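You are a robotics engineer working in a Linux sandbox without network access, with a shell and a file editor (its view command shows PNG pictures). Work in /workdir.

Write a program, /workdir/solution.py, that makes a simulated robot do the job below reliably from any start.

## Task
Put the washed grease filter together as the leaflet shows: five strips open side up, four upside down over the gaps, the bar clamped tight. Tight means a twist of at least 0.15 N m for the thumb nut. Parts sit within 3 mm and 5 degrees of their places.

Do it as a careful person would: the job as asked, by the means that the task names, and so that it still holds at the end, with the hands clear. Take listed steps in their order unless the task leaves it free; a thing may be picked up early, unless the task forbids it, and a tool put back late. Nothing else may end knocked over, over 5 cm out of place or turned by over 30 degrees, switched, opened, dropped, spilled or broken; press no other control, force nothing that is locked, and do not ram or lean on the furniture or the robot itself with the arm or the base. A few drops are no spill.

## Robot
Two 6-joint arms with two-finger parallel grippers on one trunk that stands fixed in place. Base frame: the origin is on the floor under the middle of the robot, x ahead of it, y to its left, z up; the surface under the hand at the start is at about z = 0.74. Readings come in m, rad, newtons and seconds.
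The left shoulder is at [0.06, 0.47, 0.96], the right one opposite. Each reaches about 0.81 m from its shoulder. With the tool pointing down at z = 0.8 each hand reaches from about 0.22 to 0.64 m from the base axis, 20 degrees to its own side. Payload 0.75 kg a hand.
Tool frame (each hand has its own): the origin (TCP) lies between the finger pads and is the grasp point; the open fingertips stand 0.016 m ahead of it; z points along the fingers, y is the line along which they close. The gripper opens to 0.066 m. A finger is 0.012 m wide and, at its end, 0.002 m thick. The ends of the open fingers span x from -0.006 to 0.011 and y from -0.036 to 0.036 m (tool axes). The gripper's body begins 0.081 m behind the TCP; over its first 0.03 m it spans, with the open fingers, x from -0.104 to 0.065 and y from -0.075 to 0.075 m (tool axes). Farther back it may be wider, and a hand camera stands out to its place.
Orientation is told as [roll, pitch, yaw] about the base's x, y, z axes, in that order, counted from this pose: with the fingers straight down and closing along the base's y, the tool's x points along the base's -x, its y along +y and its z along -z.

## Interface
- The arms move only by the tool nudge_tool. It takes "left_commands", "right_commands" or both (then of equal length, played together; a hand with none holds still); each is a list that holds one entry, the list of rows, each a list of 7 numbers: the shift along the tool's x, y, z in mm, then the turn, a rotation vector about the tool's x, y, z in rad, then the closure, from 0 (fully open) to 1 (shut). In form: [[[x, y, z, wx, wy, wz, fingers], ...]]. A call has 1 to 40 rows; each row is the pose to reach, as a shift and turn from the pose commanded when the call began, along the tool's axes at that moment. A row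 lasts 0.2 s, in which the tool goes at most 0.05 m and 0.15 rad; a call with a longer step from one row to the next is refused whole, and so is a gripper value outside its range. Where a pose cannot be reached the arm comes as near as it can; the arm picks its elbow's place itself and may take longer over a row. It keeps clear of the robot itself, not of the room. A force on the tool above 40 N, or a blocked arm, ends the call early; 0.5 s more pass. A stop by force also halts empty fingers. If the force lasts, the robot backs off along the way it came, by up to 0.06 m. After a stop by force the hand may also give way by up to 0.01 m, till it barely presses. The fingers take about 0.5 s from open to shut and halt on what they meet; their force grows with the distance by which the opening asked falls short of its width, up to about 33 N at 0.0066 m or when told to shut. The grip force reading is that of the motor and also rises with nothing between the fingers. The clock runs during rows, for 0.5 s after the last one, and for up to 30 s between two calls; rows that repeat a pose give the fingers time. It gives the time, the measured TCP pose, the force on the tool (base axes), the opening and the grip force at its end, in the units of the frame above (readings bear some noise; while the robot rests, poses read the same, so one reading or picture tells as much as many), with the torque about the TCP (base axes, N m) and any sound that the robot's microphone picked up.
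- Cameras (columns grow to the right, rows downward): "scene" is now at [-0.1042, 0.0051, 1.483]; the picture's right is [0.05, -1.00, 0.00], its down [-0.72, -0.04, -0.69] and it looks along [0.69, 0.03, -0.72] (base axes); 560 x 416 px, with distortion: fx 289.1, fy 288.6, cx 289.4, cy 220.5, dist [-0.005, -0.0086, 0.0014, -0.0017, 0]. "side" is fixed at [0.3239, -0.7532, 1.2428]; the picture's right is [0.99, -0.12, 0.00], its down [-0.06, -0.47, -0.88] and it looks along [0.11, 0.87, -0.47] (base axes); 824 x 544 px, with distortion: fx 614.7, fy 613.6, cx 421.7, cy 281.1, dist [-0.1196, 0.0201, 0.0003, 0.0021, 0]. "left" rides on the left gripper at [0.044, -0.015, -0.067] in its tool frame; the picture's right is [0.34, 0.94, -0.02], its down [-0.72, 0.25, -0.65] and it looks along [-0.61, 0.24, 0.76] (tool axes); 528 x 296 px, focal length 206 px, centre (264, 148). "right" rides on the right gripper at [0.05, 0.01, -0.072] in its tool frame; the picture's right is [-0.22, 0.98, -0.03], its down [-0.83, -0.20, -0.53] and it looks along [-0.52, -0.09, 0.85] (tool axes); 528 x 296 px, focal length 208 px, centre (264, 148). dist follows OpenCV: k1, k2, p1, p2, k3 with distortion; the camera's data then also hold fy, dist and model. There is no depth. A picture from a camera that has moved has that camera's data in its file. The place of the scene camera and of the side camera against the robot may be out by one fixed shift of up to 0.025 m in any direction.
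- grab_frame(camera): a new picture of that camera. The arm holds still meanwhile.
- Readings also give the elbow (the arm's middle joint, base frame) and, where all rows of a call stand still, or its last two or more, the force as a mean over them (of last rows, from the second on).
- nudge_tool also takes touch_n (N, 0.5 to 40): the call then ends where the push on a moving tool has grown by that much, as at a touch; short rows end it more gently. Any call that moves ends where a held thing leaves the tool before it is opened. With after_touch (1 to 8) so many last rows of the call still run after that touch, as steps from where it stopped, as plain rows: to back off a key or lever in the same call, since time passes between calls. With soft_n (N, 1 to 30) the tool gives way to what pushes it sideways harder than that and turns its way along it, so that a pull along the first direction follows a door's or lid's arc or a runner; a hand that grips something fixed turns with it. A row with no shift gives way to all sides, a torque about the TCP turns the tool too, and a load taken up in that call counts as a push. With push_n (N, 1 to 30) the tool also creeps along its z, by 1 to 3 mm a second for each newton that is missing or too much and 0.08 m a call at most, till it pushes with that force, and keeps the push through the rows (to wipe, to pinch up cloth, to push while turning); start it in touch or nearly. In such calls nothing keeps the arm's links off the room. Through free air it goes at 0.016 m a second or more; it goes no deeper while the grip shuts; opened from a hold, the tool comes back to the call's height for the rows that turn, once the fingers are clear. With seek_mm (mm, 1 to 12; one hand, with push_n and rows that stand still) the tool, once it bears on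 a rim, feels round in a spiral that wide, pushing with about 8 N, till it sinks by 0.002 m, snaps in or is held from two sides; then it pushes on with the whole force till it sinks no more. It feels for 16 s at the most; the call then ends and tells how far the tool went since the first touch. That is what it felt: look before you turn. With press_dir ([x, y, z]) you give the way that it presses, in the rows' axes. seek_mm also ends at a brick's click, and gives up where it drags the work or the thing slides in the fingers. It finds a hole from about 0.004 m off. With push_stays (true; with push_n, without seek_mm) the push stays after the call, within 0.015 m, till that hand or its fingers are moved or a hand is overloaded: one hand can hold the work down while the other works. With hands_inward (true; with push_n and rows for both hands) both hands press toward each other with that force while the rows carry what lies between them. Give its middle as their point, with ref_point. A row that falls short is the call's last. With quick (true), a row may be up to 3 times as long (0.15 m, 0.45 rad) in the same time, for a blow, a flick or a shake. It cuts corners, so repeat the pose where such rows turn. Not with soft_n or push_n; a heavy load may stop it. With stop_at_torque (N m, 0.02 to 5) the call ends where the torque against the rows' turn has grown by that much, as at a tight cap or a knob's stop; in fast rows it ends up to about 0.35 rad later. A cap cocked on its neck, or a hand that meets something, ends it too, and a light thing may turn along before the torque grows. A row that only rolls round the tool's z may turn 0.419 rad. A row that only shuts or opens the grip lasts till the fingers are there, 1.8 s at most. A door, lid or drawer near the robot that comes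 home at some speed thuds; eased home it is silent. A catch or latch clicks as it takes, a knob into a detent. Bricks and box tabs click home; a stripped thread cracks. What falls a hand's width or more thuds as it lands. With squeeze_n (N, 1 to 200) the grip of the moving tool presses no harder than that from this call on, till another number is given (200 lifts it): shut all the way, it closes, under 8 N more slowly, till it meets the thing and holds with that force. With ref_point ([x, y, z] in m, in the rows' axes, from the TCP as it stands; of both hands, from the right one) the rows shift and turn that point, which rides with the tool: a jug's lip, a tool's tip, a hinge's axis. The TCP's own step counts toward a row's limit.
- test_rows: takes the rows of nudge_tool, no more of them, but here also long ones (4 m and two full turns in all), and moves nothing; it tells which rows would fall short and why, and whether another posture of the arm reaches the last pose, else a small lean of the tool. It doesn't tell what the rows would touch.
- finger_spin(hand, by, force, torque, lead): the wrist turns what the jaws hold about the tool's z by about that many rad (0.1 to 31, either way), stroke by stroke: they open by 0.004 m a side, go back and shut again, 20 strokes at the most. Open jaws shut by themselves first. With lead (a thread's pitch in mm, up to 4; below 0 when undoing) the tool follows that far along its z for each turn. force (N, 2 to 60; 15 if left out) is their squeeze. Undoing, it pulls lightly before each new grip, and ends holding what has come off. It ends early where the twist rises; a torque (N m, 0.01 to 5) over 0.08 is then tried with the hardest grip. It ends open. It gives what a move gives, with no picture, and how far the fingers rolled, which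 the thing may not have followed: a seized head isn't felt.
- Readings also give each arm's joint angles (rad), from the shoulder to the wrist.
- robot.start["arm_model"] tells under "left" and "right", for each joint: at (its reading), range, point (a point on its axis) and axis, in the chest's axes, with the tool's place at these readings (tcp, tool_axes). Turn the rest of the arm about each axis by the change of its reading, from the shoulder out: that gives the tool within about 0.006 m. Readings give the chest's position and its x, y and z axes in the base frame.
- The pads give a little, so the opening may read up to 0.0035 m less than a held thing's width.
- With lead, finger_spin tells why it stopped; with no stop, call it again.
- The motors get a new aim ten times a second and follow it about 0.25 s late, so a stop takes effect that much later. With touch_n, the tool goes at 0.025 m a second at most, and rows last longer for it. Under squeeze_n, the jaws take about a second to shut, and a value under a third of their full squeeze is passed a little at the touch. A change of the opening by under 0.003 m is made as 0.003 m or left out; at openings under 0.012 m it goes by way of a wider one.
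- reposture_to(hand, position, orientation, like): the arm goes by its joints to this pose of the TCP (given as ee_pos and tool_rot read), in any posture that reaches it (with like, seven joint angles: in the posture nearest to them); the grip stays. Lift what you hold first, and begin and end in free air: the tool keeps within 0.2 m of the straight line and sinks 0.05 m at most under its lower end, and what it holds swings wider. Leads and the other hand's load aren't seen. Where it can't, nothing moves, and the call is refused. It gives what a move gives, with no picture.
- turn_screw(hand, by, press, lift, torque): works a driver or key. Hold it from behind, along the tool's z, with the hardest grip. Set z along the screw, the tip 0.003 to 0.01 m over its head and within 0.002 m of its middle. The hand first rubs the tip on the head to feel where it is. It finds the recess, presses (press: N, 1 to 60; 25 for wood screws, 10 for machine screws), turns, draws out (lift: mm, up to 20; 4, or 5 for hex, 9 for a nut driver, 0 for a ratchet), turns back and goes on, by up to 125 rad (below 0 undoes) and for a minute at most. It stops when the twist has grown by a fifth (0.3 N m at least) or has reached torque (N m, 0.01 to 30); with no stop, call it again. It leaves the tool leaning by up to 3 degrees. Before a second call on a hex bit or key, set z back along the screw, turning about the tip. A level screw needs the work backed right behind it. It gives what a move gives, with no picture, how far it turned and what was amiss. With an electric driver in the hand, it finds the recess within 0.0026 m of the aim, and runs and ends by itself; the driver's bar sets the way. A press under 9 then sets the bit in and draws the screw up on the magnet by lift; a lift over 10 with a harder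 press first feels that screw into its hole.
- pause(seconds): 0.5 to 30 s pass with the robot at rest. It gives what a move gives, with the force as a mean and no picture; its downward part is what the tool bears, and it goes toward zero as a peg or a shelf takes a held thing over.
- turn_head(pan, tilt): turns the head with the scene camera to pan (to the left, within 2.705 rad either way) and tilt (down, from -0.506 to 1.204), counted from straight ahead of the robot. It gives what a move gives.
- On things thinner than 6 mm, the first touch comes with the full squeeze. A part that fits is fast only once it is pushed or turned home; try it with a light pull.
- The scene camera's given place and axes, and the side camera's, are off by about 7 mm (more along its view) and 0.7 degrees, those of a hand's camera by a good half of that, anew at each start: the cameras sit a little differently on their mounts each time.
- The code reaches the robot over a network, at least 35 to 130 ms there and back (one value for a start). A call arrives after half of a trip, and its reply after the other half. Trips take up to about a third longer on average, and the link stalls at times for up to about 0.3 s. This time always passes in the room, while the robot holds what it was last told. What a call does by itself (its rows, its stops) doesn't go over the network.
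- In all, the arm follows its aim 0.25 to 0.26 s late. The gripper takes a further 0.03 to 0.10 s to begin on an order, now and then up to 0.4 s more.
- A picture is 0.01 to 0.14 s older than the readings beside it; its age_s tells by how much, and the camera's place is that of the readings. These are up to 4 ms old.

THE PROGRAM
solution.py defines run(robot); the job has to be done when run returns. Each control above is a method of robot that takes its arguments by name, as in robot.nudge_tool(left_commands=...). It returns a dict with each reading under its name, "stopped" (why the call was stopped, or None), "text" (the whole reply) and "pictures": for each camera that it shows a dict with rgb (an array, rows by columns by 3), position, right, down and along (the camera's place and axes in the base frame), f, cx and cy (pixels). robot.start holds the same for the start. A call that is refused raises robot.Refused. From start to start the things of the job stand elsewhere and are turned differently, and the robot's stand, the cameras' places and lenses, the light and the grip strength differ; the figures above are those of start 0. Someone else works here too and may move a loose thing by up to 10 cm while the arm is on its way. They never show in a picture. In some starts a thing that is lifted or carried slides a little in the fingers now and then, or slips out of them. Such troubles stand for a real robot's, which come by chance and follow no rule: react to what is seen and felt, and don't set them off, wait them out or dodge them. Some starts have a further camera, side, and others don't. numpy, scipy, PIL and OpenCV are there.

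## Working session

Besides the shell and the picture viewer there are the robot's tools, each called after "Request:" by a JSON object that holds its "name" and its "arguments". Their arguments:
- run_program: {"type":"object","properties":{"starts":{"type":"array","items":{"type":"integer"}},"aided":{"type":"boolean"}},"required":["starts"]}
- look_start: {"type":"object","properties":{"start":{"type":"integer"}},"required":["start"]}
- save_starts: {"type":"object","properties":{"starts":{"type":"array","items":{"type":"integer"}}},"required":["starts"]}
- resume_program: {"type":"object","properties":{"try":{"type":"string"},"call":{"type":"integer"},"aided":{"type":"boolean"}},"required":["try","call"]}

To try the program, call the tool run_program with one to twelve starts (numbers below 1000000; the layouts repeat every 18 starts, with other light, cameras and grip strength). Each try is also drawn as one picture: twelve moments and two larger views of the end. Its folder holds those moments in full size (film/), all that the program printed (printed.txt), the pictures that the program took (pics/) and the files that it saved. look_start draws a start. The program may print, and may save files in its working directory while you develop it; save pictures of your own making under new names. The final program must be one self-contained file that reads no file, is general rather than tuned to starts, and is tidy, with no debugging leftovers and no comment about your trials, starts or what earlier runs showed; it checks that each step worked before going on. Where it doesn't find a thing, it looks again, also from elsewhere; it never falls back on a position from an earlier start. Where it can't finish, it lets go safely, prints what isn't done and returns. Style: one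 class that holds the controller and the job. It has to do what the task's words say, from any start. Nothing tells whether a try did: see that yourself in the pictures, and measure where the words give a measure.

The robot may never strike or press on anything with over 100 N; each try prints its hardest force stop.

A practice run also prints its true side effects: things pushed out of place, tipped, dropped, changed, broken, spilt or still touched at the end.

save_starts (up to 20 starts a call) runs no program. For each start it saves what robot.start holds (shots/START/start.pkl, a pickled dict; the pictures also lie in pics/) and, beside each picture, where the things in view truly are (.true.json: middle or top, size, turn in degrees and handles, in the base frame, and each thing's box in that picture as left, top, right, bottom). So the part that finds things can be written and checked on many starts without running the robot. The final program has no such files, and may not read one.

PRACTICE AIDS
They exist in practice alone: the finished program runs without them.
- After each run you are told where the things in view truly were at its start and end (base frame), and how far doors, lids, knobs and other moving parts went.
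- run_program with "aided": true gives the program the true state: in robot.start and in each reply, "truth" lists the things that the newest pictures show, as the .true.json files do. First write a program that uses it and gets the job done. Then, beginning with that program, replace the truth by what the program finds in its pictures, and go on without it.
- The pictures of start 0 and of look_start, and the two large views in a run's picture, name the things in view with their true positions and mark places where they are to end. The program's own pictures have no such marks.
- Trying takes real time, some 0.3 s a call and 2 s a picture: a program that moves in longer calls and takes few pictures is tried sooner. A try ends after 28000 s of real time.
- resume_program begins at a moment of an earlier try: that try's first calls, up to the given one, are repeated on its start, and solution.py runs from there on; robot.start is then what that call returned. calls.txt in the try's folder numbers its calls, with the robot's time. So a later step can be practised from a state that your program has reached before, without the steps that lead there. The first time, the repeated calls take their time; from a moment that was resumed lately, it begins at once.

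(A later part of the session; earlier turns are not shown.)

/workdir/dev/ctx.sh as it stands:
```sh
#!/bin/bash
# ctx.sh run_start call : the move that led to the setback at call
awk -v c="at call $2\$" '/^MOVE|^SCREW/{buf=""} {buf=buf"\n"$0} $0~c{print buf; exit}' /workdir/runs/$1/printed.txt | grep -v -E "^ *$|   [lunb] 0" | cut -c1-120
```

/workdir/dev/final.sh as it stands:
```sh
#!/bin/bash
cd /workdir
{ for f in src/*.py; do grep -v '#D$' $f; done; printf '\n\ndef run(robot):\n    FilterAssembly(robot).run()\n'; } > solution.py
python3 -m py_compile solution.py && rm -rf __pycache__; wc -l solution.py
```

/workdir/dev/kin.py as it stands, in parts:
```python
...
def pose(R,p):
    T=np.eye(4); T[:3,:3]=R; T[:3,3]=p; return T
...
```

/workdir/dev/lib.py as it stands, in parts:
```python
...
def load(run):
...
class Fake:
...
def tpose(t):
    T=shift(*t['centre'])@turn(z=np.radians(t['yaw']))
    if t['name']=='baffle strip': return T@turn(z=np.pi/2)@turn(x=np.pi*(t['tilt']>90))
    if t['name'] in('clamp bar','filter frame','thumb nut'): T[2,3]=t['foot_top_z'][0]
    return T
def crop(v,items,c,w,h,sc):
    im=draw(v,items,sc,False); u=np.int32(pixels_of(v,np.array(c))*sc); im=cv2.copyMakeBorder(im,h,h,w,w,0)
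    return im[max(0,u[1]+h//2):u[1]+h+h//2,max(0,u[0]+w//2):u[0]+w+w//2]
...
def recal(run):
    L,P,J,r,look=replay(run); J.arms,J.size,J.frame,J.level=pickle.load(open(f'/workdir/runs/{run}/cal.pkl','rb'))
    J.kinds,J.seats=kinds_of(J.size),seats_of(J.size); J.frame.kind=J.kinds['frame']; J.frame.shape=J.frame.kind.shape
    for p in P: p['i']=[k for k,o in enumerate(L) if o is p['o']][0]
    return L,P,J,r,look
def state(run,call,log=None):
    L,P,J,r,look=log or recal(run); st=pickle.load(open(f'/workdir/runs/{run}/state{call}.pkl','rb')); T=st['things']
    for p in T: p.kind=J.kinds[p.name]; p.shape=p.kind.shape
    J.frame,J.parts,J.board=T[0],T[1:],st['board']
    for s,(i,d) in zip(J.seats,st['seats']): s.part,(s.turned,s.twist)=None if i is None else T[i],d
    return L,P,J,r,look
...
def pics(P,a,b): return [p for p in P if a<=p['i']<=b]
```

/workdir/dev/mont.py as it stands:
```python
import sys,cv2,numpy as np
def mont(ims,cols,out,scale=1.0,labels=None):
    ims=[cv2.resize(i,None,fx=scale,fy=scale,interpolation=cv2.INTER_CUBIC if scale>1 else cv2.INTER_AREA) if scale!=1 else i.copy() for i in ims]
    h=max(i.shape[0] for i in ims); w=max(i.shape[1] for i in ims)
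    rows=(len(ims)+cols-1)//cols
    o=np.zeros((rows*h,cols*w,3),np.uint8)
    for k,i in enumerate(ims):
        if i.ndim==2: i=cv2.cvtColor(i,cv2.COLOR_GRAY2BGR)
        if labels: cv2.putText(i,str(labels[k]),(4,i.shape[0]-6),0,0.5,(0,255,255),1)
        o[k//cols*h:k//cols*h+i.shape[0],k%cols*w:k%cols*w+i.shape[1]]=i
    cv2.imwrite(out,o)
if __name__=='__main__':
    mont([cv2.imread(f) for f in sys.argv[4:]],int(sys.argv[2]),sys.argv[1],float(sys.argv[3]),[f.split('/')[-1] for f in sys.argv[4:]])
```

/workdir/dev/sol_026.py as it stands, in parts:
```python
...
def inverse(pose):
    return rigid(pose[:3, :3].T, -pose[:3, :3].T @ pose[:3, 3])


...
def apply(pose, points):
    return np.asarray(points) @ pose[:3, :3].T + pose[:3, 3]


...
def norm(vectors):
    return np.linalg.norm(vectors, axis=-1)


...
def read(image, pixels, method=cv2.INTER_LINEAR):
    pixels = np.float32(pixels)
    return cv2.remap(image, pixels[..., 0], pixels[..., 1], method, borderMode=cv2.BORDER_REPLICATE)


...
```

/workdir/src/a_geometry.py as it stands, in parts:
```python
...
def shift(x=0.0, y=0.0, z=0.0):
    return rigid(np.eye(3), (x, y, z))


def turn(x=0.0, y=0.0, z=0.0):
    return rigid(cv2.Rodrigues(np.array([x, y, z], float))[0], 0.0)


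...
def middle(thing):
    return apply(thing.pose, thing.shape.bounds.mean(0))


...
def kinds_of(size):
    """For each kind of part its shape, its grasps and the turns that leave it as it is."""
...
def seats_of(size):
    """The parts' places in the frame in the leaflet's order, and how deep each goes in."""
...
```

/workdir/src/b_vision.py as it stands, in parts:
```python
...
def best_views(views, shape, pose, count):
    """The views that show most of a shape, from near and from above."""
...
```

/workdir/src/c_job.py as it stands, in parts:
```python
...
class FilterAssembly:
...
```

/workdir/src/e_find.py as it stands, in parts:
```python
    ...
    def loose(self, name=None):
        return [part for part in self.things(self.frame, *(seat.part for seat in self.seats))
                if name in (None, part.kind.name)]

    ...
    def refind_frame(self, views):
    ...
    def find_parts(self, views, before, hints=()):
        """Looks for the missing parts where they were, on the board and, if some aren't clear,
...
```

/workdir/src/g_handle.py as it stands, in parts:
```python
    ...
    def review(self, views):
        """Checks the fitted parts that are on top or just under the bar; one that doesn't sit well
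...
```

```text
                                                                                                                                                                                                                                                                                                                                                                                                                                                                                                                                                                                                                                                                                                                                                                                                                                                                                                                                                                                                                                                                                                                                                                                                                                                                                                                                                                                                                                                                                                                                                                                                                                                                                                                                                                                                                                                                                                                                                                                                                                                                                                                                                                                                                                                                                                                                                                                                                                                                               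                                                                    
calls 2379 rss 347 real 6512 cpu 835 robot 4215

start 5: the program ran to its end; ended at 2557 s after 1672 calls; force stops 0; side effects: none; picture: runs/027_start5/film.png
truly, at the start (base frame, m): filter frame middle [0.498, -0.045, 0.764], turned -95.0 degrees; baffle strip middle [0.505, 0.132, 0.75], turned 87.0 degrees; baffle strip middle [0.52, 0.185, 0.75], turned 82.0 degrees; baffle strip middle [0.525, 0.237, 0.75], turned 81.0 degrees; baffle strip middle [0.501, 0.304, 0.75], turned -91.0 degrees; baffle strip middle [0.493, 0.357, 0.75], turned -88.0 degrees; baffle strip middle [0.468, -0.206, 0.75], turned -101.0 degrees; baffle strip middle [0.501, -0.283, 0.75], turned -94.0 degrees; baffle strip middle [0.494, -0.346, 0.75], turned -102.0 degrees; baffle strip middle [0.458, -0.396, 0.75], turned -110.0 degrees; clamp bar middle [0.352, -0.033, 0.755], turned 100.0 degrees; thumb nut middle [0.391, 0.304, 0.75], turned 60.0 degrees; thumb nut middle [0.326, -0.395, 0.75], turned 109.0 degrees; filter parts board middle [0.466, -0.044, 0.736], turned -93.0 degrees
truly, at the end (base frame, m): filter frame middle [0.452, -0.067, 0.764], turned -97.0 degrees; baffle strip middle [0.457, -0.021, 0.753], turned 83.0 degrees; baffle strip middle [0.464, 0.025, 0.753], turned 83.0 degrees; baffle strip middle [0.452, -0.067, 0.753], turned 83.0 degrees; baffle strip middle [0.447, -0.113, 0.753], turned -97.0 degrees; baffle strip middle [0.442, -0.158, 0.753], turned 83.0 degrees; baffle strip middle [0.443, -0.136, 0.761], turned -96.0 degrees; baffle strip middle [0.449, -0.092, 0.761], turned -97.0 degrees; baffle strip middle [0.454, -0.046, 0.761], turned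 -97.0 degrees; baffle strip middle [0.459, 0.001, 0.761], turned -97.0 degrees; clamp bar middle [0.451, -0.067, 0.782], turned 83.0 degrees; thumb nut middle [0.466, 0.054, 0.782], turned -142.0 degrees; thumb nut middle [0.438, -0.187, 0.782], turned -79.0 degrees
                                                                                                                                                                                                                                                                                                                                                                                                                                                                                                                                                                                                                                                                                                                                                                                                                                                                                                                                                                                                                                                                                                                                                                                                                                                                                                                                                                                                                                                                                                                                                                                                                                                                                                                                                                                                                                                                                                                                                                                                                                                                                                                                                                                                                    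                                                                                                                                                                                                                                                                                                                               
calls 1673 rss 356 real 4453 cpu 250 robot 2557

start 8: the program ran to its end; ended at 5218 s after 3331 calls; force stops 1, the hardest at 40 N; side effects: none; picture: runs/027_start8/film.png
truly, at the start (base frame, m): filter frame middle [0.463, 0.013, 0.778], turned -84.0 degrees; baffle strip middle [0.444, 0.187, 0.764], turned 89.0 degrees; baffle strip middle [0.445, 0.241, 0.764], turned 96.0 degrees; baffle strip middle [0.446, 0.298, 0.764], turned 105.0 degrees; baffle strip middle [0.415, 0.355, 0.764], turned 96.0 degrees; baffle strip middle [0.392, 0.449, 0.76], turned 58.0 degrees; baffle strip middle [0.481, -0.16, 0.764], turned 101.0 degrees; baffle strip middle [0.48, -0.212, 0.764], turned 101.0 degrees; baffle strip middle [0.518, -0.257, 0.764], turned 94.0 degrees; baffle strip middle [0.517, -0.316, 0.764], turned 97.0 degrees; clamp bar middle [0.319, -0.009, 0.769], turned -86.0 degrees; thumb nut middle [0.283, 0.27, 0.764], turned -48.0 degrees; thumb nut middle [0.49, -0.409, 0.753], turned -174.0 degrees; filter parts board middle [0.442, 0.016, 0.751], turned -84.0 degrees; leaflet middle [0.757, -0.018, 0.878], turned -88.0 degrees
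truly, at the end (base frame, m): filter frame middle [0.376, 0.175, 0.778], turned -94.0 degrees; baffle strip middle [0.379, 0.218, 0.767], turned 86.0 degrees; baffle strip middle [0.376, 0.175, 0.767], turned -94.0 degrees; baffle strip middle [0.382, 0.263, 0.767], turned 86.0 degrees; baffle strip middle [0.372, 0.131, 0.767], turned 87.0 degrees; baffle strip middle [0.37, 0.087, 0.767], turned -94.0 degrees; baffle strip middle [0.372, 0.111, 0.775], turned 86.0 degrees; baffle strip middle [0.375, 0.155, 0.775], turned 87.0 degrees; baffle strip middle [0.377, 0.197, 0.775], turned 87.0 degrees; baffle strip middle [0.38, 0.242, 0.775], turned 86.0 degrees; clamp bar middle [0.376, 0.175, 0.795], turned -94.0 degrees; thumb nut middle [0.383, 0.291, 0.795], turned 111.0 degrees; thumb nut middle [0.39, 0.064, 0.794], turned 173.0 degrees; filter parts board middle [0.442, 0.016, 0.751], turned -84.0 degrees; leaflet middle [0.757, -0.018, 0.878], turned -88.0 degrees
                                                                                                                                                                                                                                                                                                                                                                                                                                                                                                                                                                                                                                                                                                                                                                                                                                                                                                                                                                                                                                                                                                                                                                                                                                                                                                                                                                                                                                                                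                                                                                                                                                                                                                                                                                                                                                                                                                                                                                                                                                                                                                                                                                                                                                                                                                                                                                                                                                                                                                                                                                   
calls 3332 rss 390 real 8337 cpu 666 robot 5217

start 9: the program ran to its end; ended at 2361 s after 1550 calls; force stops 0; side effects: none; picture: runs/027_start9/film.png
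truly, at the start (base frame, m): filter frame middle [0.498, 0.064, 0.78], turned -112.0 degrees; baffle strip middle [0.515, 0.239, 0.765], turned 79.0 degrees; baffle strip middle [0.543, 0.285, 0.765], turned 76.0 degrees; baffle strip middle [0.555, 0.334, 0.765], turned 80.0 degrees; baffle strip middle [0.572, 0.379, 0.765], turned 78.0 degrees; baffle strip middle [0.539, 0.439, 0.765], turned -107.0 degrees; baffle strip middle [0.424, -0.095, 0.765], turned -105.0 degrees; baffle strip middle [0.425, -0.152, 0.765], turned -112.0 degrees; baffle strip middle [0.423, -0.22, 0.765], turned -103.0 degrees; baffle strip middle [0.418, -0.276, 0.765], turned -102.0 degrees; clamp bar middle [0.363, 0.112, 0.77], turned 71.0 degrees; thumb nut middle [0.454, 0.383, 0.765], turned -177.0 degrees; thumb nut middle [0.305, -0.095, 0.765], turned -100.0 degrees; filter parts board middle [0.464, 0.077, 0.752], turned -104.0 degrees
truly, at the end (base frame, m): filter frame middle [0.462, 0.002, 0.78], turned -117.0 degrees; baffle strip middle [0.483, 0.042, 0.768], turned 62.0 degrees; baffle strip middle [0.462, 0.001, 0.768], turned 63.0 degrees; baffle strip middle [0.441, -0.039, 0.768], turned 62.0 degrees; baffle strip middle [0.503, 0.083, 0.768], turned 63.0 degrees; baffle strip middle [0.42, -0.08, 0.768], turned -118.0 degrees; baffle strip middle [0.494, 0.062, 0.776], turned -117.0 degrees; baffle strip middle [0.473, 0.021, 0.776], turned -117.0 degrees; baffle strip middle [0.429, -0.059, 0.776], turned -117.0 degrees; baffle strip middle [0.451, -0.019, 0.776], turned -117.0 degrees; clamp bar middle [0.462, 0.001, 0.797], turned 63.0 degrees; thumb nut middle [0.517, 0.109, 0.797], turned -170.0 degrees; thumb nut middle [0.406, -0.105, 0.797],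 turned -72.0 degrees
                                                                                                                                                                                                                                                                                                                                                                                                                                                                                                                                                                                                                                                                                                                                                                                                                                                                                                                                                                                                                                                                                                                                                                                                                                                                                                                                                                                                                                                                                                                                                                                                                                                                                                                                                                                                                                                                                                                                                                                                                                                                                                                                                                                                                                                                                                                                                                                                                                                                          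                                                                         
calls 1551 rss 358 real 4117 cpu 170 robot 2361

start 10: the program ran to its end; ended at 2374 s after 1195 calls; force stops 0; side effects: filter high2 is still touched; picture: runs/027_start10/film.png
truly, at the start (base frame, m): filter frame middle [0.429, 0.203, 0.785], turned -80.0 degrees; baffle strip middle [0.376, 0.368, 0.77], turned 100.0 degrees; baffle strip middle [0.377, 0.418, 0.77], turned 100.0 degrees; baffle strip middle [0.374, 0.473, 0.77], turned 104.0 degrees; baffle strip middle [0.456, 0.566, 0.77], turned -69.0 degrees; baffle strip middle [0.266, 0.59, 0.767], turned 123.0 degrees; baffle strip middle [0.456, 0.034, 0.77], turned -87.0 degrees; baffle strip middle [0.46, -0.034, 0.77], turned -81.0 degrees; baffle strip middle [0.478, -0.082, 0.77], turned -83.0 degrees; baffle strip middle [0.475, -0.149, 0.77], turned -70.0 degrees; clamp bar middle [0.304, 0.152, 0.775], turned 100.0 degrees; thumb nut middle [0.225, 0.427, 0.77], turned 44.0 degrees; thumb nut middle [0.517, -0.199, 0.758], turned -3.0 degrees; filter parts board middle [0.388, 0.196, 0.755], turned -80.0 degrees
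truly, at the end (base frame, m): filter frame middle [0.409, 0.31, 0.785], turned -80.0 degrees; baffle strip middle [0.418, 0.262, 0.773], turned 100.0 degrees; baffle strip middle [0.4, 0.357, 0.773], turned 100.0 degrees; baffle strip middle [0.409, 0.309, 0.773], turned 100.0 degrees; baffle strip middle [0.391, 0.405, 0.773], turned -80.0 degrees; baffle strip middle [0.427, 0.213, 0.773], turned 100.0 degrees; baffle strip middle [0.414, 0.286, 0.781], turned -80.0 degrees; baffle strip middle [0.422, 0.238, 0.781], turned -80.0 degrees; baffle strip middle [0.427, 0.21, 0.782], turned -106.0 degrees; baffle strip middle [0.405, 0.333, 0.781], turned -79.0 degrees; clamp bar middle [0.304, 0.152, 0.775], turned 100.0 degrees; thumb nut middle [0.225, 0.427, 0.77], turned 44.0 degrees; thumb nut middle [0.517, -0.199, 0.758], turned -3.0 degrees; filter parts board middle [0.388, 0.196, 0.755], turned -80.0 degrees; leaflet middle [0.705, 0.185, 0.882], turned -78.0 degrees
                                                                                                                                                                                                                                                                                                                                                                                                                                                                                                                                                                                                                                                                                                                                                                                                                                                                                                                                                                                                                                                                                                                                                                                                                                                                                                                                                                                                                                                            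                                                                                                                                                                                                                                                                                                                                                                                                                                                                                                                                                                                                                                                                                                                                                                                                                                                                                                                                                                                                                                                                                       
calls 1196 rss 368 real 4111 cpu 890 robot 2374

start 11: the program ran to its end; ended at 1292 s after 640 calls; force stops 0; side effects: none; picture: runs/027_start11/film.png
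truly, at the start (base frame, m): filter frame middle [0.475, 0.074, 0.769], turned -98.0 degrees; baffle strip middle [0.508, 0.254, 0.754], turned 85.0 degrees; baffle strip middle [0.494, 0.322, 0.754], turned 82.0 degrees; baffle strip middle [0.524, 0.384, 0.754], turned 86.0 degrees; baffle strip middle [0.51, 0.436, 0.754], turned 84.0 degrees; baffle strip middle [0.571, 0.486, 0.754], turned -100.0 degrees; baffle strip middle [0.426, -0.089, 0.754], turned -105.0 degrees; baffle strip middle [0.427, -0.15, 0.754], turned -99.0 degrees; baffle strip middle [0.433, -0.203, 0.754], turned -99.0 degrees; baffle strip middle [0.405, -0.288, 0.754], turned -109.0 degrees; clamp bar middle [0.351, 0.106, 0.759], turned 78.0 degrees; thumb nut middle [0.39, 0.439, 0.754], turned -92.0 degrees; thumb nut middle [0.303, 0.166, 0.754], turned -15.0 degrees; filter parts board middle [0.439, 0.096, 0.739], turned -99.0 degrees; leaflet middle [0.762, 0.137, 0.866], turned -109.0 degrees
truly, at the end (base frame, m): filter frame middle [0.474, 0.074, 0.769], turned -98.0 degrees; baffle strip middle [0.48, 0.123, 0.757], turned 82.0 degrees; baffle strip middle [0.473, 0.074, 0.757], turned 82.0 degrees; baffle strip middle [0.467, 0.025, 0.757], turned -98.0 degrees; baffle strip middle [0.487, 0.172, 0.757], turned 82.0 degrees; baffle strip middle [0.461, -0.024, 0.757], turned -98.0 degrees; baffle strip middle [0.426, -0.089, 0.754], turned -105.0 degrees; baffle strip middle [0.42, -0.163, 0.754], turned 79.0 degrees; baffle strip middle [0.433, -0.203, 0.754], turned -99.0 degrees; baffle strip middle [0.405, -0.288, 0.754], turned -109.0 degrees; clamp bar middle [0.351, 0.106, 0.759], turned 78.0 degrees; thumb nut middle [0.39, 0.439, 0.754], turned -92.0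 degrees; thumb nut middle [0.303, 0.166, 0.754], turned -15.0 degrees; filter parts board middle [0.439, 0.096, 0.739], turned -99.0 degrees; leaflet middle [0.762, 0.137, 0.866], turned -109.0 degrees
                                                                                                                                                                                                                                                                                                                                                                                                                                                                                                                                                                                                                                                                                                                                                                                                                                                                                                                                                                                                                                                                                                                                                                                                                                                                                                                                                                                                                                                                                                                                                                                                                                                                                                                                                                                                                                                                                                                                                                                                                                                                                                                                                                                                                                                                                     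                                                                                                                                                                                                                                                               
calls 641 rss 320 real 2807 cpu 599 robot 1292

start 12: the program ran to its end; ended at 1855 s after 917 calls; force stops 0; side effects: none; picture: runs/027_start12/film.png
truly, at the start (base frame, m): filter frame middle [0.477, 0.007, 0.777], turned -92.0 degrees; baffle strip middle [0.449, 0.187, 0.762], turned 93.0 degrees; baffle strip middle [0.447, 0.239, 0.762], turned -86.0 degrees; baffle strip middle [0.444, 0.291, 0.762], turned 93.0 degrees; baffle strip middle [0.432, 0.347, 0.762], turned 88.0 degrees; baffle strip middle [0.379, 0.41, 0.762], turned 99.0 degrees; baffle strip middle [0.475, -0.173, 0.762], turned -86.0 degrees; baffle strip middle [0.469, -0.222, 0.762], turned -87.0 degrees; baffle strip middle [0.448, -0.276, 0.762], turned -92.0 degrees; baffle strip middle [0.458, -0.324, 0.762], turned -92.0 degrees; clamp bar middle [0.331, 0.008, 0.767], turned 93.0 degrees; thumb nut middle [0.284, 0.237, 0.762], turned -58.0 degrees; thumb nut middle [0.34, -0.274, 0.762], turned 147.0 degrees; filter parts board middle [0.429, 0.013, 0.748], turned -87.0 degrees; leaflet middle [0.716, 0.192, 0.874], turned -92.0 degrees
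truly, at the end (base frame, m): filter frame middle [0.484, 0.028, 0.777], turned -91.0 degrees; baffle strip middle [0.484, 0.078, 0.765], turned 89.0 degrees; baffle strip middle [0.484, 0.028, 0.765], turned -91.0 degrees; baffle strip middle [0.484, 0.128, 0.765], turned 89.0 degrees; baffle strip middle [0.483, -0.021, 0.765], turned 89.0 degrees; baffle strip middle [0.483, -0.071, 0.765], turned 90.0 degrees; baffle strip middle [0.483, -0.069, 0.775], turned -87.0 degrees; baffle strip middle [0.469, -0.222, 0.762], turned -87.0 degrees; baffle strip middle [0.448, -0.276, 0.762], turned -92.0 degrees; baffle strip middle [0.458, -0.324, 0.762], turned -92.0 degrees; clamp bar middle [0.323, 0.073, 0.767], turned 101.0 degrees; thumb nut middle [0.284, 0.237, 0.762], turned -58.0 degrees; thumb nut middle [0.34, -0.274, 0.762], turned 147.0 degrees; filter parts board middle [0.429, 0.013, 0.748], turned -87.0 degrees; leaflet middle [0.716, 0.192, 0.874], turned -92.0 degrees
                                                                                                                                                                                                                                                                                                                                                                                                                                                                                                                                                                                                                                                                                                                                                                                                                                                                                                                                                                                                                                                                                                                                                                                                                                                                                                                                                                                                                                                     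                                                                                                                                                                                                                                                                                                                                                                                                                                                                                                                                                                                                                                                                                                                                                                                                                                                                                                                                                                                                                                                                                               
calls 918 rss 362 real 3366 cpu 727 robot 1855

start 13: the program ran to its end; ended at 1274 s after 633 calls; force stops 0; side effects: the hand isn't clear of filter low3; picture: runs/027_start13/film.png
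truly, at the start (base frame, m): filter frame middle [0.515, -0.015, 0.78], turned -104.0 degrees; baffle strip middle [0.541, 0.157, 0.765], turned 76.0 degrees; baffle strip middle [0.547, 0.221, 0.765], turned 88.0 degrees; baffle strip middle [0.661, 0.269, 0.765], turned -123.0 degrees; baffle strip middle [0.45, 0.329, 0.765], turned 163.0 degrees; baffle strip middle [0.515, 0.352, 0.765], turned 156.0 degrees; baffle strip middle [0.459, -0.185, 0.765], turned 76.0 degrees; baffle strip middle [0.437, -0.246, 0.765], turned -97.0 degrees; baffle strip middle [0.438, -0.304, 0.765], turned 76.0 degrees; baffle strip middle [0.43, -0.363, 0.765], turned 79.0 degrees; clamp bar middle [0.384, 0.002, 0.77], turned 84.0 degrees; thumb nut middle [0.434, 0.198, 0.765], turned -178.0 degrees; thumb nut middle [0.34, -0.172, 0.765], turned -76.0 degrees; filter parts board middle [0.472, -0.005, 0.751], turned -104.0 degrees
truly, at the end (base frame, m): filter frame middle [0.536, 0.106, 0.78], turned -105.0 degrees; baffle strip middle [0.562, 0.198, 0.768], turned 75.0 degrees; baffle strip middle [0.549, 0.152, 0.768], turned 75.0 degrees; baffle strip middle [0.535, 0.106, 0.768], turned -105.0 degrees; baffle strip middle [0.524, 0.06, 0.768], turned 75.0 degrees; baffle strip middle [0.51, 0.014, 0.768], turned 75.0 degrees; baffle strip middle [0.434, -0.277, 0.765], turned -101.0 degrees; baffle strip middle [0.294, -0.285, 0.765], turned -173.0 degrees; baffle strip middle [0.436, -0.313, 0.765], turned 78.0 degrees; baffle strip middle [0.43, -0.363, 0.765], turned 79.0 degrees; clamp bar middle [0.384, 0.002, 0.77], turned 84.0 degrees; thumb nut middle [0.434, 0.198, 0.765], turned -178.0 degrees; thumb nut middle [0.34, -0.172, 0.765], turned -76.0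 degrees; filter parts board middle [0.472, -0.005, 0.751], turned -104.0 degrees; leaflet middle [0.771, -0.121, 0.878], turned -109.0 degrees
                                                                                                                                                                                                                                                                                                                                                                                                                                                                                                                                                                                                                                                                                                                                                                                                                                                                                                                                                                                                                                                                                                                                                                                                                                                                                                                                                                                                                                                                                                                                                                                                                                                                                                                                                                                                                                                                                                                                                                                                                                                                                                                                                                                                                                                                                                                                                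                                                                                                                                                                                                    
calls 634 rss 357 real 2471 cpu 443 robot 1274

start 14: the program ran to its end; ended at 2914 s after 1792 calls; force stops 0; side effects: none; picture: runs/027_start14/film.png
truly, at the start (base frame, m): filter frame middle [0.453, 0.068, 0.77], turned -91.0 degrees; baffle strip middle [0.44, 0.241, 0.754], turned 89.0 degrees; baffle strip middle [0.44, 0.293, 0.754], turned 89.0 degrees; baffle strip middle [0.441, 0.344, 0.754], turned 89.0 degrees; baffle strip middle [0.441, 0.401, 0.754], turned 98.0 degrees; baffle strip middle [0.475, 0.458, 0.754], turned -104.0 degrees; baffle strip middle [0.444, -0.105, 0.754], turned -97.0 degrees; baffle strip middle [0.43, -0.171, 0.754], turned -94.0 degrees; baffle strip middle [0.441, -0.228, 0.754], turned -88.0 degrees; baffle strip middle [0.429, -0.288, 0.754], turned -90.0 degrees; clamp bar middle [0.283, 0.11, 0.76], turned 86.0 degrees; thumb nut middle [0.293, 0.317, 0.754], turned 3.0 degrees; thumb nut middle [0.422, -0.357, 0.743], turned 46.0 degrees; filter parts board middle [0.408, 0.069, 0.74], turned -91.0 degrees; leaflet middle [0.71, 0.093, 0.867], turned -90.0 degrees
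truly, at the end (base frame, m): filter frame middle [0.412, -0.046, 0.77], turned -91.0 degrees; baffle strip middle [0.414, 0.053, 0.758], turned -91.0 degrees; baffle strip middle [0.412, 0.003, 0.758], turned 89.0 degrees; baffle strip middle [0.412, -0.046, 0.758], turned 89.0 degrees; baffle strip middle [0.412, -0.096, 0.758], turned 89.0 degrees; baffle strip middle [0.41, -0.145, 0.758], turned 89.0 degrees; baffle strip middle [0.412, -0.071, 0.766], turned 89.0 degrees; baffle strip middle [0.411, -0.12, 0.766], turned -91.0 degrees; baffle strip middle [0.411, -0.022, 0.766], turned -90.0 degrees; baffle strip middle [0.413, 0.027, 0.766], turned -90.0 degrees; clamp bar middle [0.411, -0.046, 0.788], turned 89.0 degrees; thumb nut middle [0.413, 0.085, 0.788], turned -111.0 degrees; thumb nut middle [0.41, -0.176, 0.788], turned -45.0 degrees
                                                                                                                                                                                                                                                                                                                                                                                                                                                                                                                                                                                                                                                                                                                                                                                                                                                                                                                                                                                                                                                                                                                                                                                                                                                                                                                                                                                                                                                                                                                                                                                          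                                                                                                                                                                                                                                                                                                                                                                                                                                                                                                                                                                                                                                                                                                                                                                                                                                                                                                                                                         
calls 1793 rss 360 real 4659 cpu 341 robot 2914

start 17: the program ran to its end; ended at 4947 s after 3281 calls; force stops 0; side effects: filter nut1 on the floor; picture: runs/027_start17/film.png
truly, at the start (base frame, m): filter frame middle [0.516, 0.057, 0.765], turned -105.0 degrees; baffle strip middle [0.529, 0.238, 0.751], turned 81.0 degrees; baffle strip middle [0.54, 0.295, 0.751], turned 86.0 degrees; baffle strip middle [0.537, 0.347, 0.751], turned 81.0 degrees; baffle strip middle [0.52, 0.419, 0.751], turned 92.0 degrees; baffle strip middle [0.607, 0.476, 0.751], turned 17.0 degrees; baffle strip middle [0.513, -0.101, 0.751], turned -101.0 degrees; baffle strip middle [0.519, -0.159, 0.751], turned -98.0 degrees; baffle strip middle [0.482, -0.249, 0.751], turned -89.0 degrees; baffle strip middle [0.498, -0.31, 0.751], turned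 -100.0 degrees; clamp bar middle [0.4, 0.069, 0.756], turned 77.0 degrees; thumb nut middle [0.387, 0.442, 0.751], turned 5.0 degrees; thumb nut middle [0.341, 0.03, 0.751], turned -15.0 degrees; filter parts board middle [0.486, 0.069, 0.738], turned -93.0 degrees
truly, at the end (base frame, m): filter frame middle [0.427, -0.121, 0.765], turned -110.0 degrees; baffle strip middle [0.444, -0.078, 0.754], turned 70.0 degrees; baffle strip middle [0.428, -0.121, 0.754], turned 70.0 degrees; baffle strip middle [0.413, -0.163, 0.754], turned -110.0 degrees; baffle strip middle [0.459, -0.036, 0.754], turned 70.0 degrees; baffle strip middle [0.398, -0.206, 0.754], turned -110.0 degrees; baffle strip middle [0.45, -0.056, 0.761], turned 69.0 degrees; baffle strip middle [0.405, -0.184, 0.761], turned -110.0 degrees; baffle strip middle [0.42, -0.141, 0.761], turned -110.0 degrees; baffle strip middle [0.435, -0.099, 0.761], turned -110.0 degrees; clamp bar middle [0.428, -0.121, 0.782], turned -110.0 degrees; thumb nut middle [0.468, -0.009, 0.782], turned -57.0 degrees; thumb nut middle [0.223, -0.193, 0.0], turned -153.0 degrees; filter parts board middle [0.486, 0.068, 0.738], turned -93.0 degrees; leaflet middle [0.778, 0.014, 0.865], turned -98.0 degrees
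                                                                                                                                                                                                                                                                                                                                                                                                                                                                                                                                                                                                                                                                                                                                                                                                                                                                                                                                                                                                                                                                                                                                                                                                                                                                                                                                                                                                                                                                                                                                                                                                                                                                                                                                                                                                                                                                                                                                                                                                                                                                                                                                                                                                                                                                                                                                                                                                                                                                                                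                                                   
calls 3282 rss 400 real 7541 cpu 725 robot 4947
```

```bash
cd /workdir
cp /tmp/sol_026.py dev/sol_026.py; export OMP_NUM_THREADS=1; cat > dev/t17.py <<'E'
from lib import *
import re
def tr(L,a,b):
    T={}
    for q in L[a:b]:
        if q.get('call')=='grab_frame':
            for t in q.get('truth') or []:
                if t['name'] in ('baffle strip','clamp bar','thumb nut','filter frame'):
                    for k in [k for k in T if k[0]==t['name'] and norm(np.array(k[1])-t['centre'])<0.003]: del T[k]
                    T[t['name'],tuple(t['centre'])]=t
    return list(T.values())
if __name__=='__main__':
  for f in sorted(glob.glob('/workdir/runs/%s*/printed.txt'%sys.argv[1])):
    txt=open(f).read(); run=f.split('/')[-2]; L,P=load(run); print('==',run)
    S=[(int(m[2]),m[1]) for m in re.finditer(r'Setback: (.*)\n   at call (\d+)',txt)]
    for k,why in S:
        if 'INJECTED' not in why and 'left the tool' not in why: print('       >',k,why[:48]); continue
        T=tr(L,k,k+70); F=[t for t in T if t['name']=='filter frame']
        if not F: continue
        F=tpose(F[0]); s=F[2,3]
        odd=[]
        for t in T:
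            c=(apply(inverse(F),t['centre'])*1000).round().astype(int); tilt=t['tilt']
            if t['name']=='filter frame': continue
            if 2<tilt<178 or (tilt>90 and t['name']!='baffle strip') or (c[2]>22 and abs(c[1])>3): odd.append('%s %d %s'%(t['name'][-3:],tilt,c.tolist()))
        print(k,why[-11:],'up',sum(t['name']=='baffle strip' and t['tilt']<45 for t in T),*odd)
E
cd dev; python3 t17.py 027
```

```text
== 027_start0
444 drop of bar up 5 bar 11 [-139, -35, 37]
523 drop of bar up 5 bar 11 [-138, -33, 38]
603 drop of bar up 5 bar 11 [-166, -12, 32]
       > 665 no loose bar is to be seen
       > 727 no loose bar is to be seen
       > 789 no loose bar is to be seen
       > 851 no loose bar is to be seen
== 027_start10
366 upper strip up 5
463 upper strip up 5
542 upper strip up 5 rip 180 [91, -33, 37]
641 upper strip up 5 rip 90 [95, -1, 21]
       > 718 the upper strip isn't where it was
802 upper strip up 5 rip 90 [95, -1, 21]
       > 947 the upper strip isn't where it was
       > 1023 the upper strip isn't where it was
       > 1107 the fingers didn't get down round the upper stri
       > 1193 the fingers didn't get down round the upper stri
== 027_start11
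182 lower strip up 5
343 upper strip up 6
       > 417 the upper strip isn't where it was
       > 494 the upper strip isn't where it was
       > 566 the upper strip isn't where it was
       > 638 the upper strip isn't where it was
== 027_start12
       > 178 the lower strip isn't where it was
330 lower strip up 5
434 drop of bar up 5
534 upper strip up 5
612 upper strip up 5 rip 90 [101, 1, 21]
       > 690 the fingers didn't get down round the upper stri
       > 766 the fingers didn't get down round the upper stri
       > 840 the upper strip isn't where it was
       > 915 the upper strip isn't where it was
== 027_start13
310 upper strip up 6
       > 387 the upper strip isn't where it was
       > 469 the fingers didn't close on the upper strip
       > 547 the upper strip isn't where it was
       > 631 the fingers didn't close on the upper strip
== 027_start14
432 drop of bar up 5 bar 0 [-41, -34, 42]
516 drop of bar up 5 bar 0 [-78, -30, 42]
599 drop of bar up 5
710 drop of nut up 5
788 drop of nut up 5
866 drop of nut up 5
944 drop of nut up 5
1021 drop of nut up 5
1100 drop of nut up 5
1450 drop of nut up 5
== 027_start17
313 upper strip up 5
388 upper strip up 5 rip 170 [17, -141, 10]
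521 upper strip up 5
596 upper strip up 5
671 upper strip up 5
781 drop of bar up 5
962 drop of bar up 5
       > 1074 the fingers didn't get down round the nut
       > 2207 the parts don't stay in their places
       > 2431 the fingers didn't get down round the frame
       > 3279 the parts don't stay in their places
== 027_start2
186 lower strip up 5
323 lower strip up 5 rip 11 [-207, 22, 25]
       > 396 the lower strip isn't where it was
681 upper strip up 5 rip 161 [177, -98, 28] nut 11 [180, -126, 10]
       > 793 the upper strip isn't where it was
       > 871 the upper strip isn't where it was
       > 948 the upper strip isn't where it was
       > 1025 the upper strip isn't where it was
== 027_start3
317 upper strip up 5 nut 24 [594, -10, -2]
432 upper strip up 5 rip 180 [67, -20, 34] nut 24 [625, 1, -2]
602 upper strip up 5 rip 171 [81, 9, 24] nut 24 [353, 12, -2]
790 upper strip up 5 nut 23 [318, 49, -2]
869 upper strip up 5 rip 180 [92, 22, 34] nut 23 [318, 49, -2]
952 upper strip up 5 rip 162 [153, 27, 26] nut 23 [318, 50, -2]
1062 upper strip up 5 rip 150 [-27, 1, 19] nut 22 [318, 50, -2]
       > 1139 the upper strip isn't where it was
       > 1219 the fingers didn't get down round the upper stri
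       > 1304 the fingers didn't get down round the upper stri
1394 upper strip up 5 rip 150 [-61, 1, 19] rip 152 [-26, 1, 18] nut 21 [322, 47, -2]
       > 1480 the fingers didn't get down round the upper stri
1703 drop of nut up 5 nut 20 [325, 49, -2]
1784 drop of nut up 5 nut 180 [184, 4, 8]
== 027_start5
320 drop of bar up 5
573 drop of bar up 5
649 drop of bar up 5 bar 0 [-80, -65, 40]
730 drop of bar up 5 bar 0 [-101, -55, 40]
862 drop of nut up 5
1266 drop of nut up 5
== 027_start8
       > 136 the lower strip isn't seen in the hand
247 lower strip up 5 rip 7 [-441, -25, 3]
329 lower strip up 5 rip 7 [-441, -25, 3]
781 drop of nut up 5 nut 33 [108, 16, 36]
       > 1178 no loose nut is to be seen
       > 1956 the parts don't stay in their places
       > 2510 the right arm stopped short: stopped in row 1 (r
       > 3329 the parts don't stay in their places
== 027_start9
486 drop of bar up 5
564 drop of bar up 5
1004 drop of nut up 5
1079 drop of nut up 5
```

```bash
cd /workdir; dev/ctx.sh 027_start17 1074; awk '/at call 1074/{p=1} p' runs/027_start17/printed.txt | head -24 | cut -c1-130; awk '/at call 1074/{p=1} p' runs/027_start17/printed.txt | grep MOVE | sed -n '4,10p' | cut -c1-110; cat > dev/t8.py <<'E'
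from lib import *
L,P=load('027_start17'); last=None
for i,o in enumerate(L[:1150]):
    if o.get('call')=='grab_frame' and i>950:
        n=[(t['centre'],t['tilt']) for t in o['truth'] if t['name']=='thumb nut' and t['centre'][1]<0.3]
        if n and n!=last: print(i,n); last=n
for i in range(1068,1080):
    o=L[i]; h='right'; print(i,o['call'],o[h+'_ee_pos'],o[h+'_contact_force'],o[h+'_finger_gap'],o['stopped'])
E
cd dev; python3 t8.py
```

```text
MOVE nut left cost 0.0 lean 0.00 [0. 0. 5.] seat 118 call 1067
   found err [ 0.8  0.9 -2.5] tilt 0/0 0.78 0.78 moved 0.9
   settle 1 [-0.2  0.1  2.2]
   down [1.4 0.6 4.7]
Setback: the fingers didn't get down round the nut
   at call 1074
   at call 1074
   refind [0.59 0.62 0.31 0.28 0.29 0.22 0.29]
   seated 0.80 [ 0.   0.2  0.1  1.  -0.9  1.8] TRUE [-0.8  0.2 18. ]
   seated 0.86 [ 0.2  1.3  0.1  0.1 -1.1  4.3] TRUE [-1.6  1.1 18. ]
   seated 0.83 [ 0.3  0.1 -0.1  0.6 -0.8  2.1] TRUE [-0.1  1.6 18. ]
   seated 0.86 [-0.8 -0.5 -0.1  0.1  0.2 -3.8] TRUE [ 0.8 -0.2 18. ]
   seated 0.63 [ 0.  -0.8  0.3 -7.8  1.1  4.3] TRUE [ 0.  0. 39.]
stock
   n 0.76 err [ 1.8  0.6 -2.5] tilt 0/0
   n 0.54 err [377.1  -5.1  -3.9] tilt 45/0
restock
   n 0.76 err [ 1.8  0.6 -2.5] tilt 0/0
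   n 0.53 err [373.1  40.6  25.2] tilt 39/0
MOVE nut left cost 1.4 lean 0.00 [0. 0. 5.] seat 118 call 1144
   found err [ 1.   1.  -2.5] tilt 0/0 0.76 0.76 moved 0.9
   settle 2 [0.4 1.3 1.1]
   down [-0.3  0.6  1.1]
   gap 22.7 of 23.5 30.4
   frame 0.76 338 [ 0.7  0.7 -1.9]
   own 248 [ 0.1  0.1 -0.5]
   hold 0.68 [ 1.6 -0.  -0.1 -1.7  1.4  0. ] err [ 1.9 -0.6 -1.4] tilt 0/0
   settle 5 [-0.1 -0.3 -0.4 -0.1 -0.3 -0.5]
   in [ 0.4 -2.7  7.2] [-5.9, 3.2, 10.7]
, tilt: [0.099, 0.901]
MOVE frame right cost 0.2 lean 0.00 [-118.  -27.   19.] [ 0.5  -0.04] call 1451
MOVE frame left cost 0.2 lean 0.00 [118.  27.  19.] [0.51 0.01] call 1471
MOVE frame left cost 0.2 lean 0.00 [118.  27.  19.] [0.51 0.04] call 1489
MOVE frame left cost 0.2 lean 0.00 [118.  27.  19.] [ 0.49 -0.01] call 1508
MOVE frame right cost 0.2 lean 0.00 [-118.   27.   19.] [ 0.49 -0.04] call 1523
MOVE frame left cost 0.2 lean 0.00 [118.  27.  19.] [0.49 0.01] call 1542
MOVE frame left cost 0.2 lean 0.00 [118.  27.  19.] [ 0.47 -0.04] call 1562
951 [([0.223, -0.193, 0.0], 0)]
1068 nudge_tool [0.5146, -0.034, 1.0177] [-12.0, -7.8, -2.8] 0.0656 None
1069 grab_frame [0.5146, -0.034, 1.0177] [-12.0, -7.8, -2.8] 0.0656 None
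1070 nudge_tool [0.5146, -0.0341, 1.0177] [-12.2, -8.1, -3.4] 0.0656 None
1071 grab_frame [0.5146, -0.0341, 1.0177] [-12.2, -8.1, -3.4] 0.0656 None
1072 nudge_tool [0.5146, -0.0341, 1.0178] [-11.4, -8.3, -3.5] 0.0656 None
1073 nudge_tool [0.5146, -0.034, 1.0178] [-11.8, -7.0, -2.6] 0.0656 None
1074 nudge_tool [0.5146, -0.0341, 1.0178] [-11.0, -7.2, -2.8] 0.0656 None
1075 nudge_tool [0.5146, -0.034, 1.0178] [-11.2, -7.0, -3.5] 0.0656 None
1076 nudge_tool [0.5146, -0.034, 1.0178] [-11.4, -7.2, -3.7] 0.0656 None
1077 reposture_to [0.5146, -0.0341, 1.0178] [-11.3, -7.9, -2.9] 0.0656 None
1078 nudge_tool [0.5146, -0.034, 1.0178] [-11.3, -7.5, -3.4] 0.0656 None
1079 nudge_tool [0.5146, -0.034, 1.0178] [-11.8, -7.8, -3.2] 0.0656 None
```

```bash
cd /workdir; export OMP_NUM_THREADS=1; cat > dev/t8.py <<'E'
from lib import *
L,P=load('027_start17'); last=None
for i,o in enumerate(L[:1000]):
    if o.get('call')=='grab_frame':
        n=[(t['centre'],t['tilt']) for t in o['truth'] if t['name']=='thumb nut' and t['centre'][1]<0.3]
        if n and (last is None or norm(np.subtract(n[0][0],last[0][0]))>0.004): print(i,n); last=n
E
cd dev; python3 t8.py; cd ..; grep -E "^MOVE|at call|SOUND" runs/027_start17/printed.txt | sed -n '8,34p' | cut -c1-100
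```

```text
10 [([0.341, 0.03, 0.751], 0)]
792 [([0.223, -0.193, 0.0], 0)]
MOVE upper strip left cost 0.1 lean 0.00 [0. 0. 4.] seat 67 call 302
   at call 313
MOVE upper strip left cost 0.4 lean -0.16 [0. 0. 4.] seat 67 call 377
   at call 388
MOVE upper strip left cost 0.4 lean 0.00 [0. 0. 4.] seat 67 call 456
MOVE frame left cost 0.2 lean 0.00 [118.  27.  19.] [0.49 0.01] call 490
MOVE upper strip right cost 0.2 lean 0.16 [0. 0. 4.] seat -67 call 508
   at call 521
MOVE upper strip right cost 0.4 lean 0.16 [ 0. -0.  4.] seat -67 call 585
   at call 596
MOVE upper strip right cost 0.3 lean 0.16 [ 0. -0.  4.] seat -67 call 660
   at call 671
MOVE upper strip right cost 0.9 lean -0.32 [0. 0. 4.] seat -67 call 735
MOVE bar left cost 1.2 lean 0.16 [0. 0. 8.] [0.42 0.22] call 768
   at call 781
MOVE frame left cost 0.2 lean 0.00 [118.  27.  19.] [ 0.46 -0.06] call 854
MOVE upper strip right cost 0.1 lean 0.00 [0. 0. 4.] seat -22 call 872
MOVE upper strip right cost 0.8 lean -0.32 [ 0. -0.  4.] seat 22 call 903
MOVE frame left cost 0.2 lean 0.00 [118.  27.  19.] [0.54 0.1 ] call 935
MOVE bar left cost 1.7 lean -0.48 [0. 0. 8.] seat 0 call 952
   at call 962
MOVE bar left cost 1.9 lean 0.48 [0. 0. 8.] seat 0 call 1032
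MOVE nut left cost 0.0 lean 0.00 [0. 0. 5.] seat 118 call 1067
   at call 1074
MOVE nut left cost 1.4 lean 0.00 [0. 0. 5.] seat 118 call 1144
MOVE frame left cost 0.2 lean 0.00 [118.  27.  19.] [0.52 0.03] call 1414
MOVE frame right cost 0.2 lean 0.00 [-118.   27.   19.] [ 0.52 -0.  ] call 1431
```

```bash
cd /workdir; export OMP_NUM_THREADS=1; cat > dev/t8.py <<'E'
from lib import *
L,P=load('027_start3')
print([(t['centre'],t['tilt']) for t in L[-1]['truth'] if t['name']=='thumb nut'])
ims=[]
for run,k,a,b in (('027_start3',1784,1784,1860),('027_start8',781,781,860),('027_start3',1703,1703,1780)):
    L,P,J,r,look=state(run,k)
    import t17
    T=[t for t in t17.tr(L,k,k+70) if t['name']=='thumb nut' and t['tilt']>10][0]; F=[t for t in t17.tr(L,k,k+70) if t['name']=='filter frame'][0]
    c=np.array(T['centre'])+J.frame.pose[:3,3]-tpose(F)[:3,3]
    V=[look(p) for p in pics(P,a,b)]
    for v in best_views(V,J.kinds['nut'].shape,shift(*c),5): ims.append(crop(v,[],c,240,240,5))
mont(ims,5,'/workdir/v/a.png')
E
cd dev; python3 t8.py; cat t16.py
```

```text
[([0.445, 0.074, 0.788], 0), ([0.424, -0.158, 0.788], 180)]
from lib import *
import re
for run in sys.argv[1:]:
    c=int(re.search(r'MOVE.*call (\d+)',open(f'/workdir/runs/{run}/printed.txt').read())[1])-1
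    L,P,J,r,look=state(run,c)
    ps=[p for p in pics(P,0,c) if p['cam']!='scene'][20:]; V=[look(p) for p in ps]
    t=time.time(); J.find_parts(V[:26],[]); J.find_parts(V,[],J.loose())
    T=[t for t in truths(int(run.split('start')[1])) if t['name'] in('baffle strip','thumb nut','clamp bar')]
    out=[]
    for p in J.loose():
        q=min(T,key=lambda q:norm(middle(p)-q['centre'])); tl=np.degrees(np.arccos(min(1,p.pose[2,2]))); tl=180-tl if 'upper' in p.kind.name else tl
        if abs(tl-q['tilt'])>2 or q['tilt']%180 or norm(middle(p)-q['centre'])>.014: out.append('%s %.2f %s %.0f/%d'%(p.kind.name[0],p.proof,((middle(p)-q['centre'])*1000).round(),tl,q['tilt']))
    print(run,len(V),len(J.loose()),'%.0fs'%(time.time()-t),'min %.2f'%min(p.proof for p in J.loose()),out,flush=True)
```

View /workdir/v/a.png

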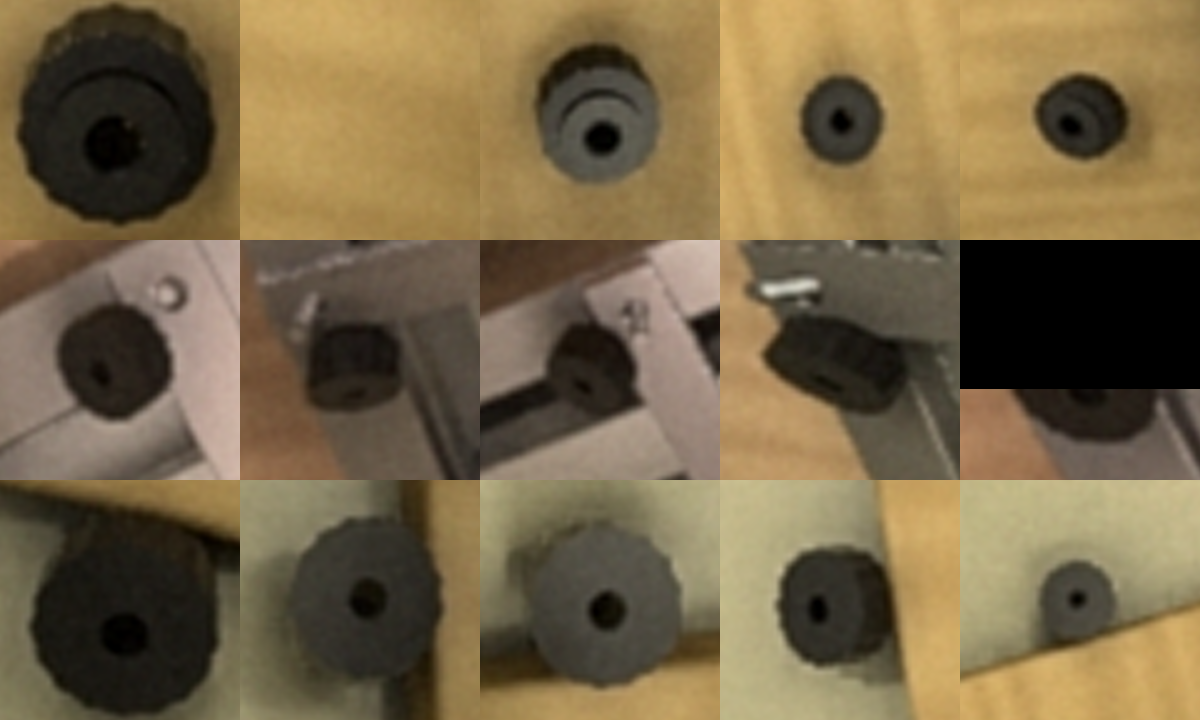

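```bash
cd /workdir; export OMP_NUM_THREADS=1; mkdir -p cases; cat > dev/mkcases.py <<'E'
from lib import *
import re,t17
for f in sorted(sum((glob.glob('/workdir/runs/%s*/printed.txt'%a) for a in sys.argv[1:]),[])):
    txt=open(f).read(); run=f.split('/')[-2]
    if not os.path.exists(f'/workdir/runs/{run}/cal.pkl'): continue
    L,P,J,r,look=recal(run)
    S=[(int(m[2]),m[1]) for m in re.finditer(r'Setback: (.*)\n   at call (\d+)',txt)]
    M=[int(m[1])-1 for m in re.finditer(r'(?:MOVE|SCREW).*call (\d+)',txt)]
    marks=sorted([k for k,_ in S]+M+[len(L)]); rep=0
    for k,why in [(0,'start')]+S:
        drop='INJECTED' in why or 'left the tool' in why
        rep=0 if drop or not k else rep+1
        if rep>1 or (k and not os.path.exists(f'/workdir/runs/{run}/state{k}.pkl')): continue
        end=min(m for m in marks if m>k); ps=[p for p in pics(P,k+1,end) if p['cam']!='scene']
        if not k: ps=ps[20:]
        if len(ps)<24: continue
        T=t17.tr(L,ps[0]['i'],end+1)
        pickle.dump(dict(run=run,call=k or M[0],first=not k,start=L[0],ps=[dict(cam=p['cam'],o=p['o']) for p in ps],T=T),open('/workdir/cases/%s_%04d%s.pkl'%(run.replace('start',''),k,'d' if drop else 's' if k else 'f'),'wb'))
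E
cat >> dev/lib.py <<'E'

def case(name):
    c=pickle.load(open(glob.glob(f'/workdir/cases/{name}*')[0],'rb')); r=Fake([c['start']]); J=FilterAssembly(r)
    J.arms,J.size,J.frame,J.level=pickle.load(open(f"/workdir/runs/{c['run']}/cal.pkl",'rb'))
    J.kinds,J.seats=kinds_of(J.size),seats_of(J.size)
    state(c['run'],c['call'],(None,None,J,r,None)); V=[]
    if c['first']: J.parts=[]
    for p in c['ps']: J.reading=r.next=p['o']; V.append(J.look(p['cam']))
    return J,V,c['T']
def centres(J,T):
    F=[t for t in T if t['name']=='filter frame'][0]; d=J.frame.pose[:3,3]-tpose(F)[:3,3]
    return [dict(t,centre=np.array(t['centre'])+d) for t in T if t['name']!='filter frame' and t['centre'][2]>0.5]
def tilt_of(p):
    roll={'upper strip':np.pi,'tipped strip':np.pi/2}.get(p.kind.name,0)
    return np.degrees(np.arccos(np.clip((p.pose@turn(x=roll))[2,2],-1,1)))
def judge(J,T):
    T=centres(J,T); out=[]; used=[]
    for p in J.parts:
        q=min([t for t in T if t['name'][-3:]==p.kind.name[-3:]] or T,key=lambda q:norm(middle(p)-q['centre'])); e=middle(p)-q['centre']
        lim=0.007+0.02*norm(middle(p)-middle(J.frame))
        if norm(e)>lim or abs(tilt_of(p)-q['tilt'])>10: out.append('BAD %s %.2f e%s %.0f/%d'%(p.kind.name[0],p.proof,(e*1000).round().astype(int).tolist(),tilt_of(p),q['tilt']))
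        else:
            used.append(q)
            if q['tilt']%180>3 and q['tilt']<177: out.append('ok %s %.2f %.0f/%d'%(p.kind.name[0],p.proof,tilt_of(p),q['tilt']))
    out+=['MISS %s %d'%(t['name'][-3:],t['tilt']) for t in T if all(norm(t['centre']-u['centre'])>0.006 for u in used)]
    return out
E
cat > dev/t18.py <<'E'
from lib import *
import lib; lib.DEBUG=lambda *a,**k:None
def one(name):
    J,V,T=case(name); t=time.process_time(); S=V[:26]
    J.refind_frame(S); J.review(best_views(S,J.frame.shape,J.frame.pose,5)); before=J.loose()
    J.find_parts(S,before); out=judge(J,T)
    return '%s %.0fs min %.2f %s'%(name,time.process_time()-t,min([p.proof for p in J.loose()]+[1]),'; '.join(out))
if __name__=='__main__':
    from multiprocessing import Pool
    names=sorted({os.path.basename(f)[:-4] for a in sys.argv[1:] for f in glob.glob('/workdir/cases/'+a+'*')})
    for s in Pool(2).imap(one,names): print(s,flush=True)
E
cd dev; python3 mkcases.py 027 023 022 019 2>&1 | tail -3; ls ../cases | wc -l; ls ../cases | grep -c d.pkl; nohup python3 t18.py '*d.' > /tmp/b0.txt 2>&1 &
```

```text
155
70
```

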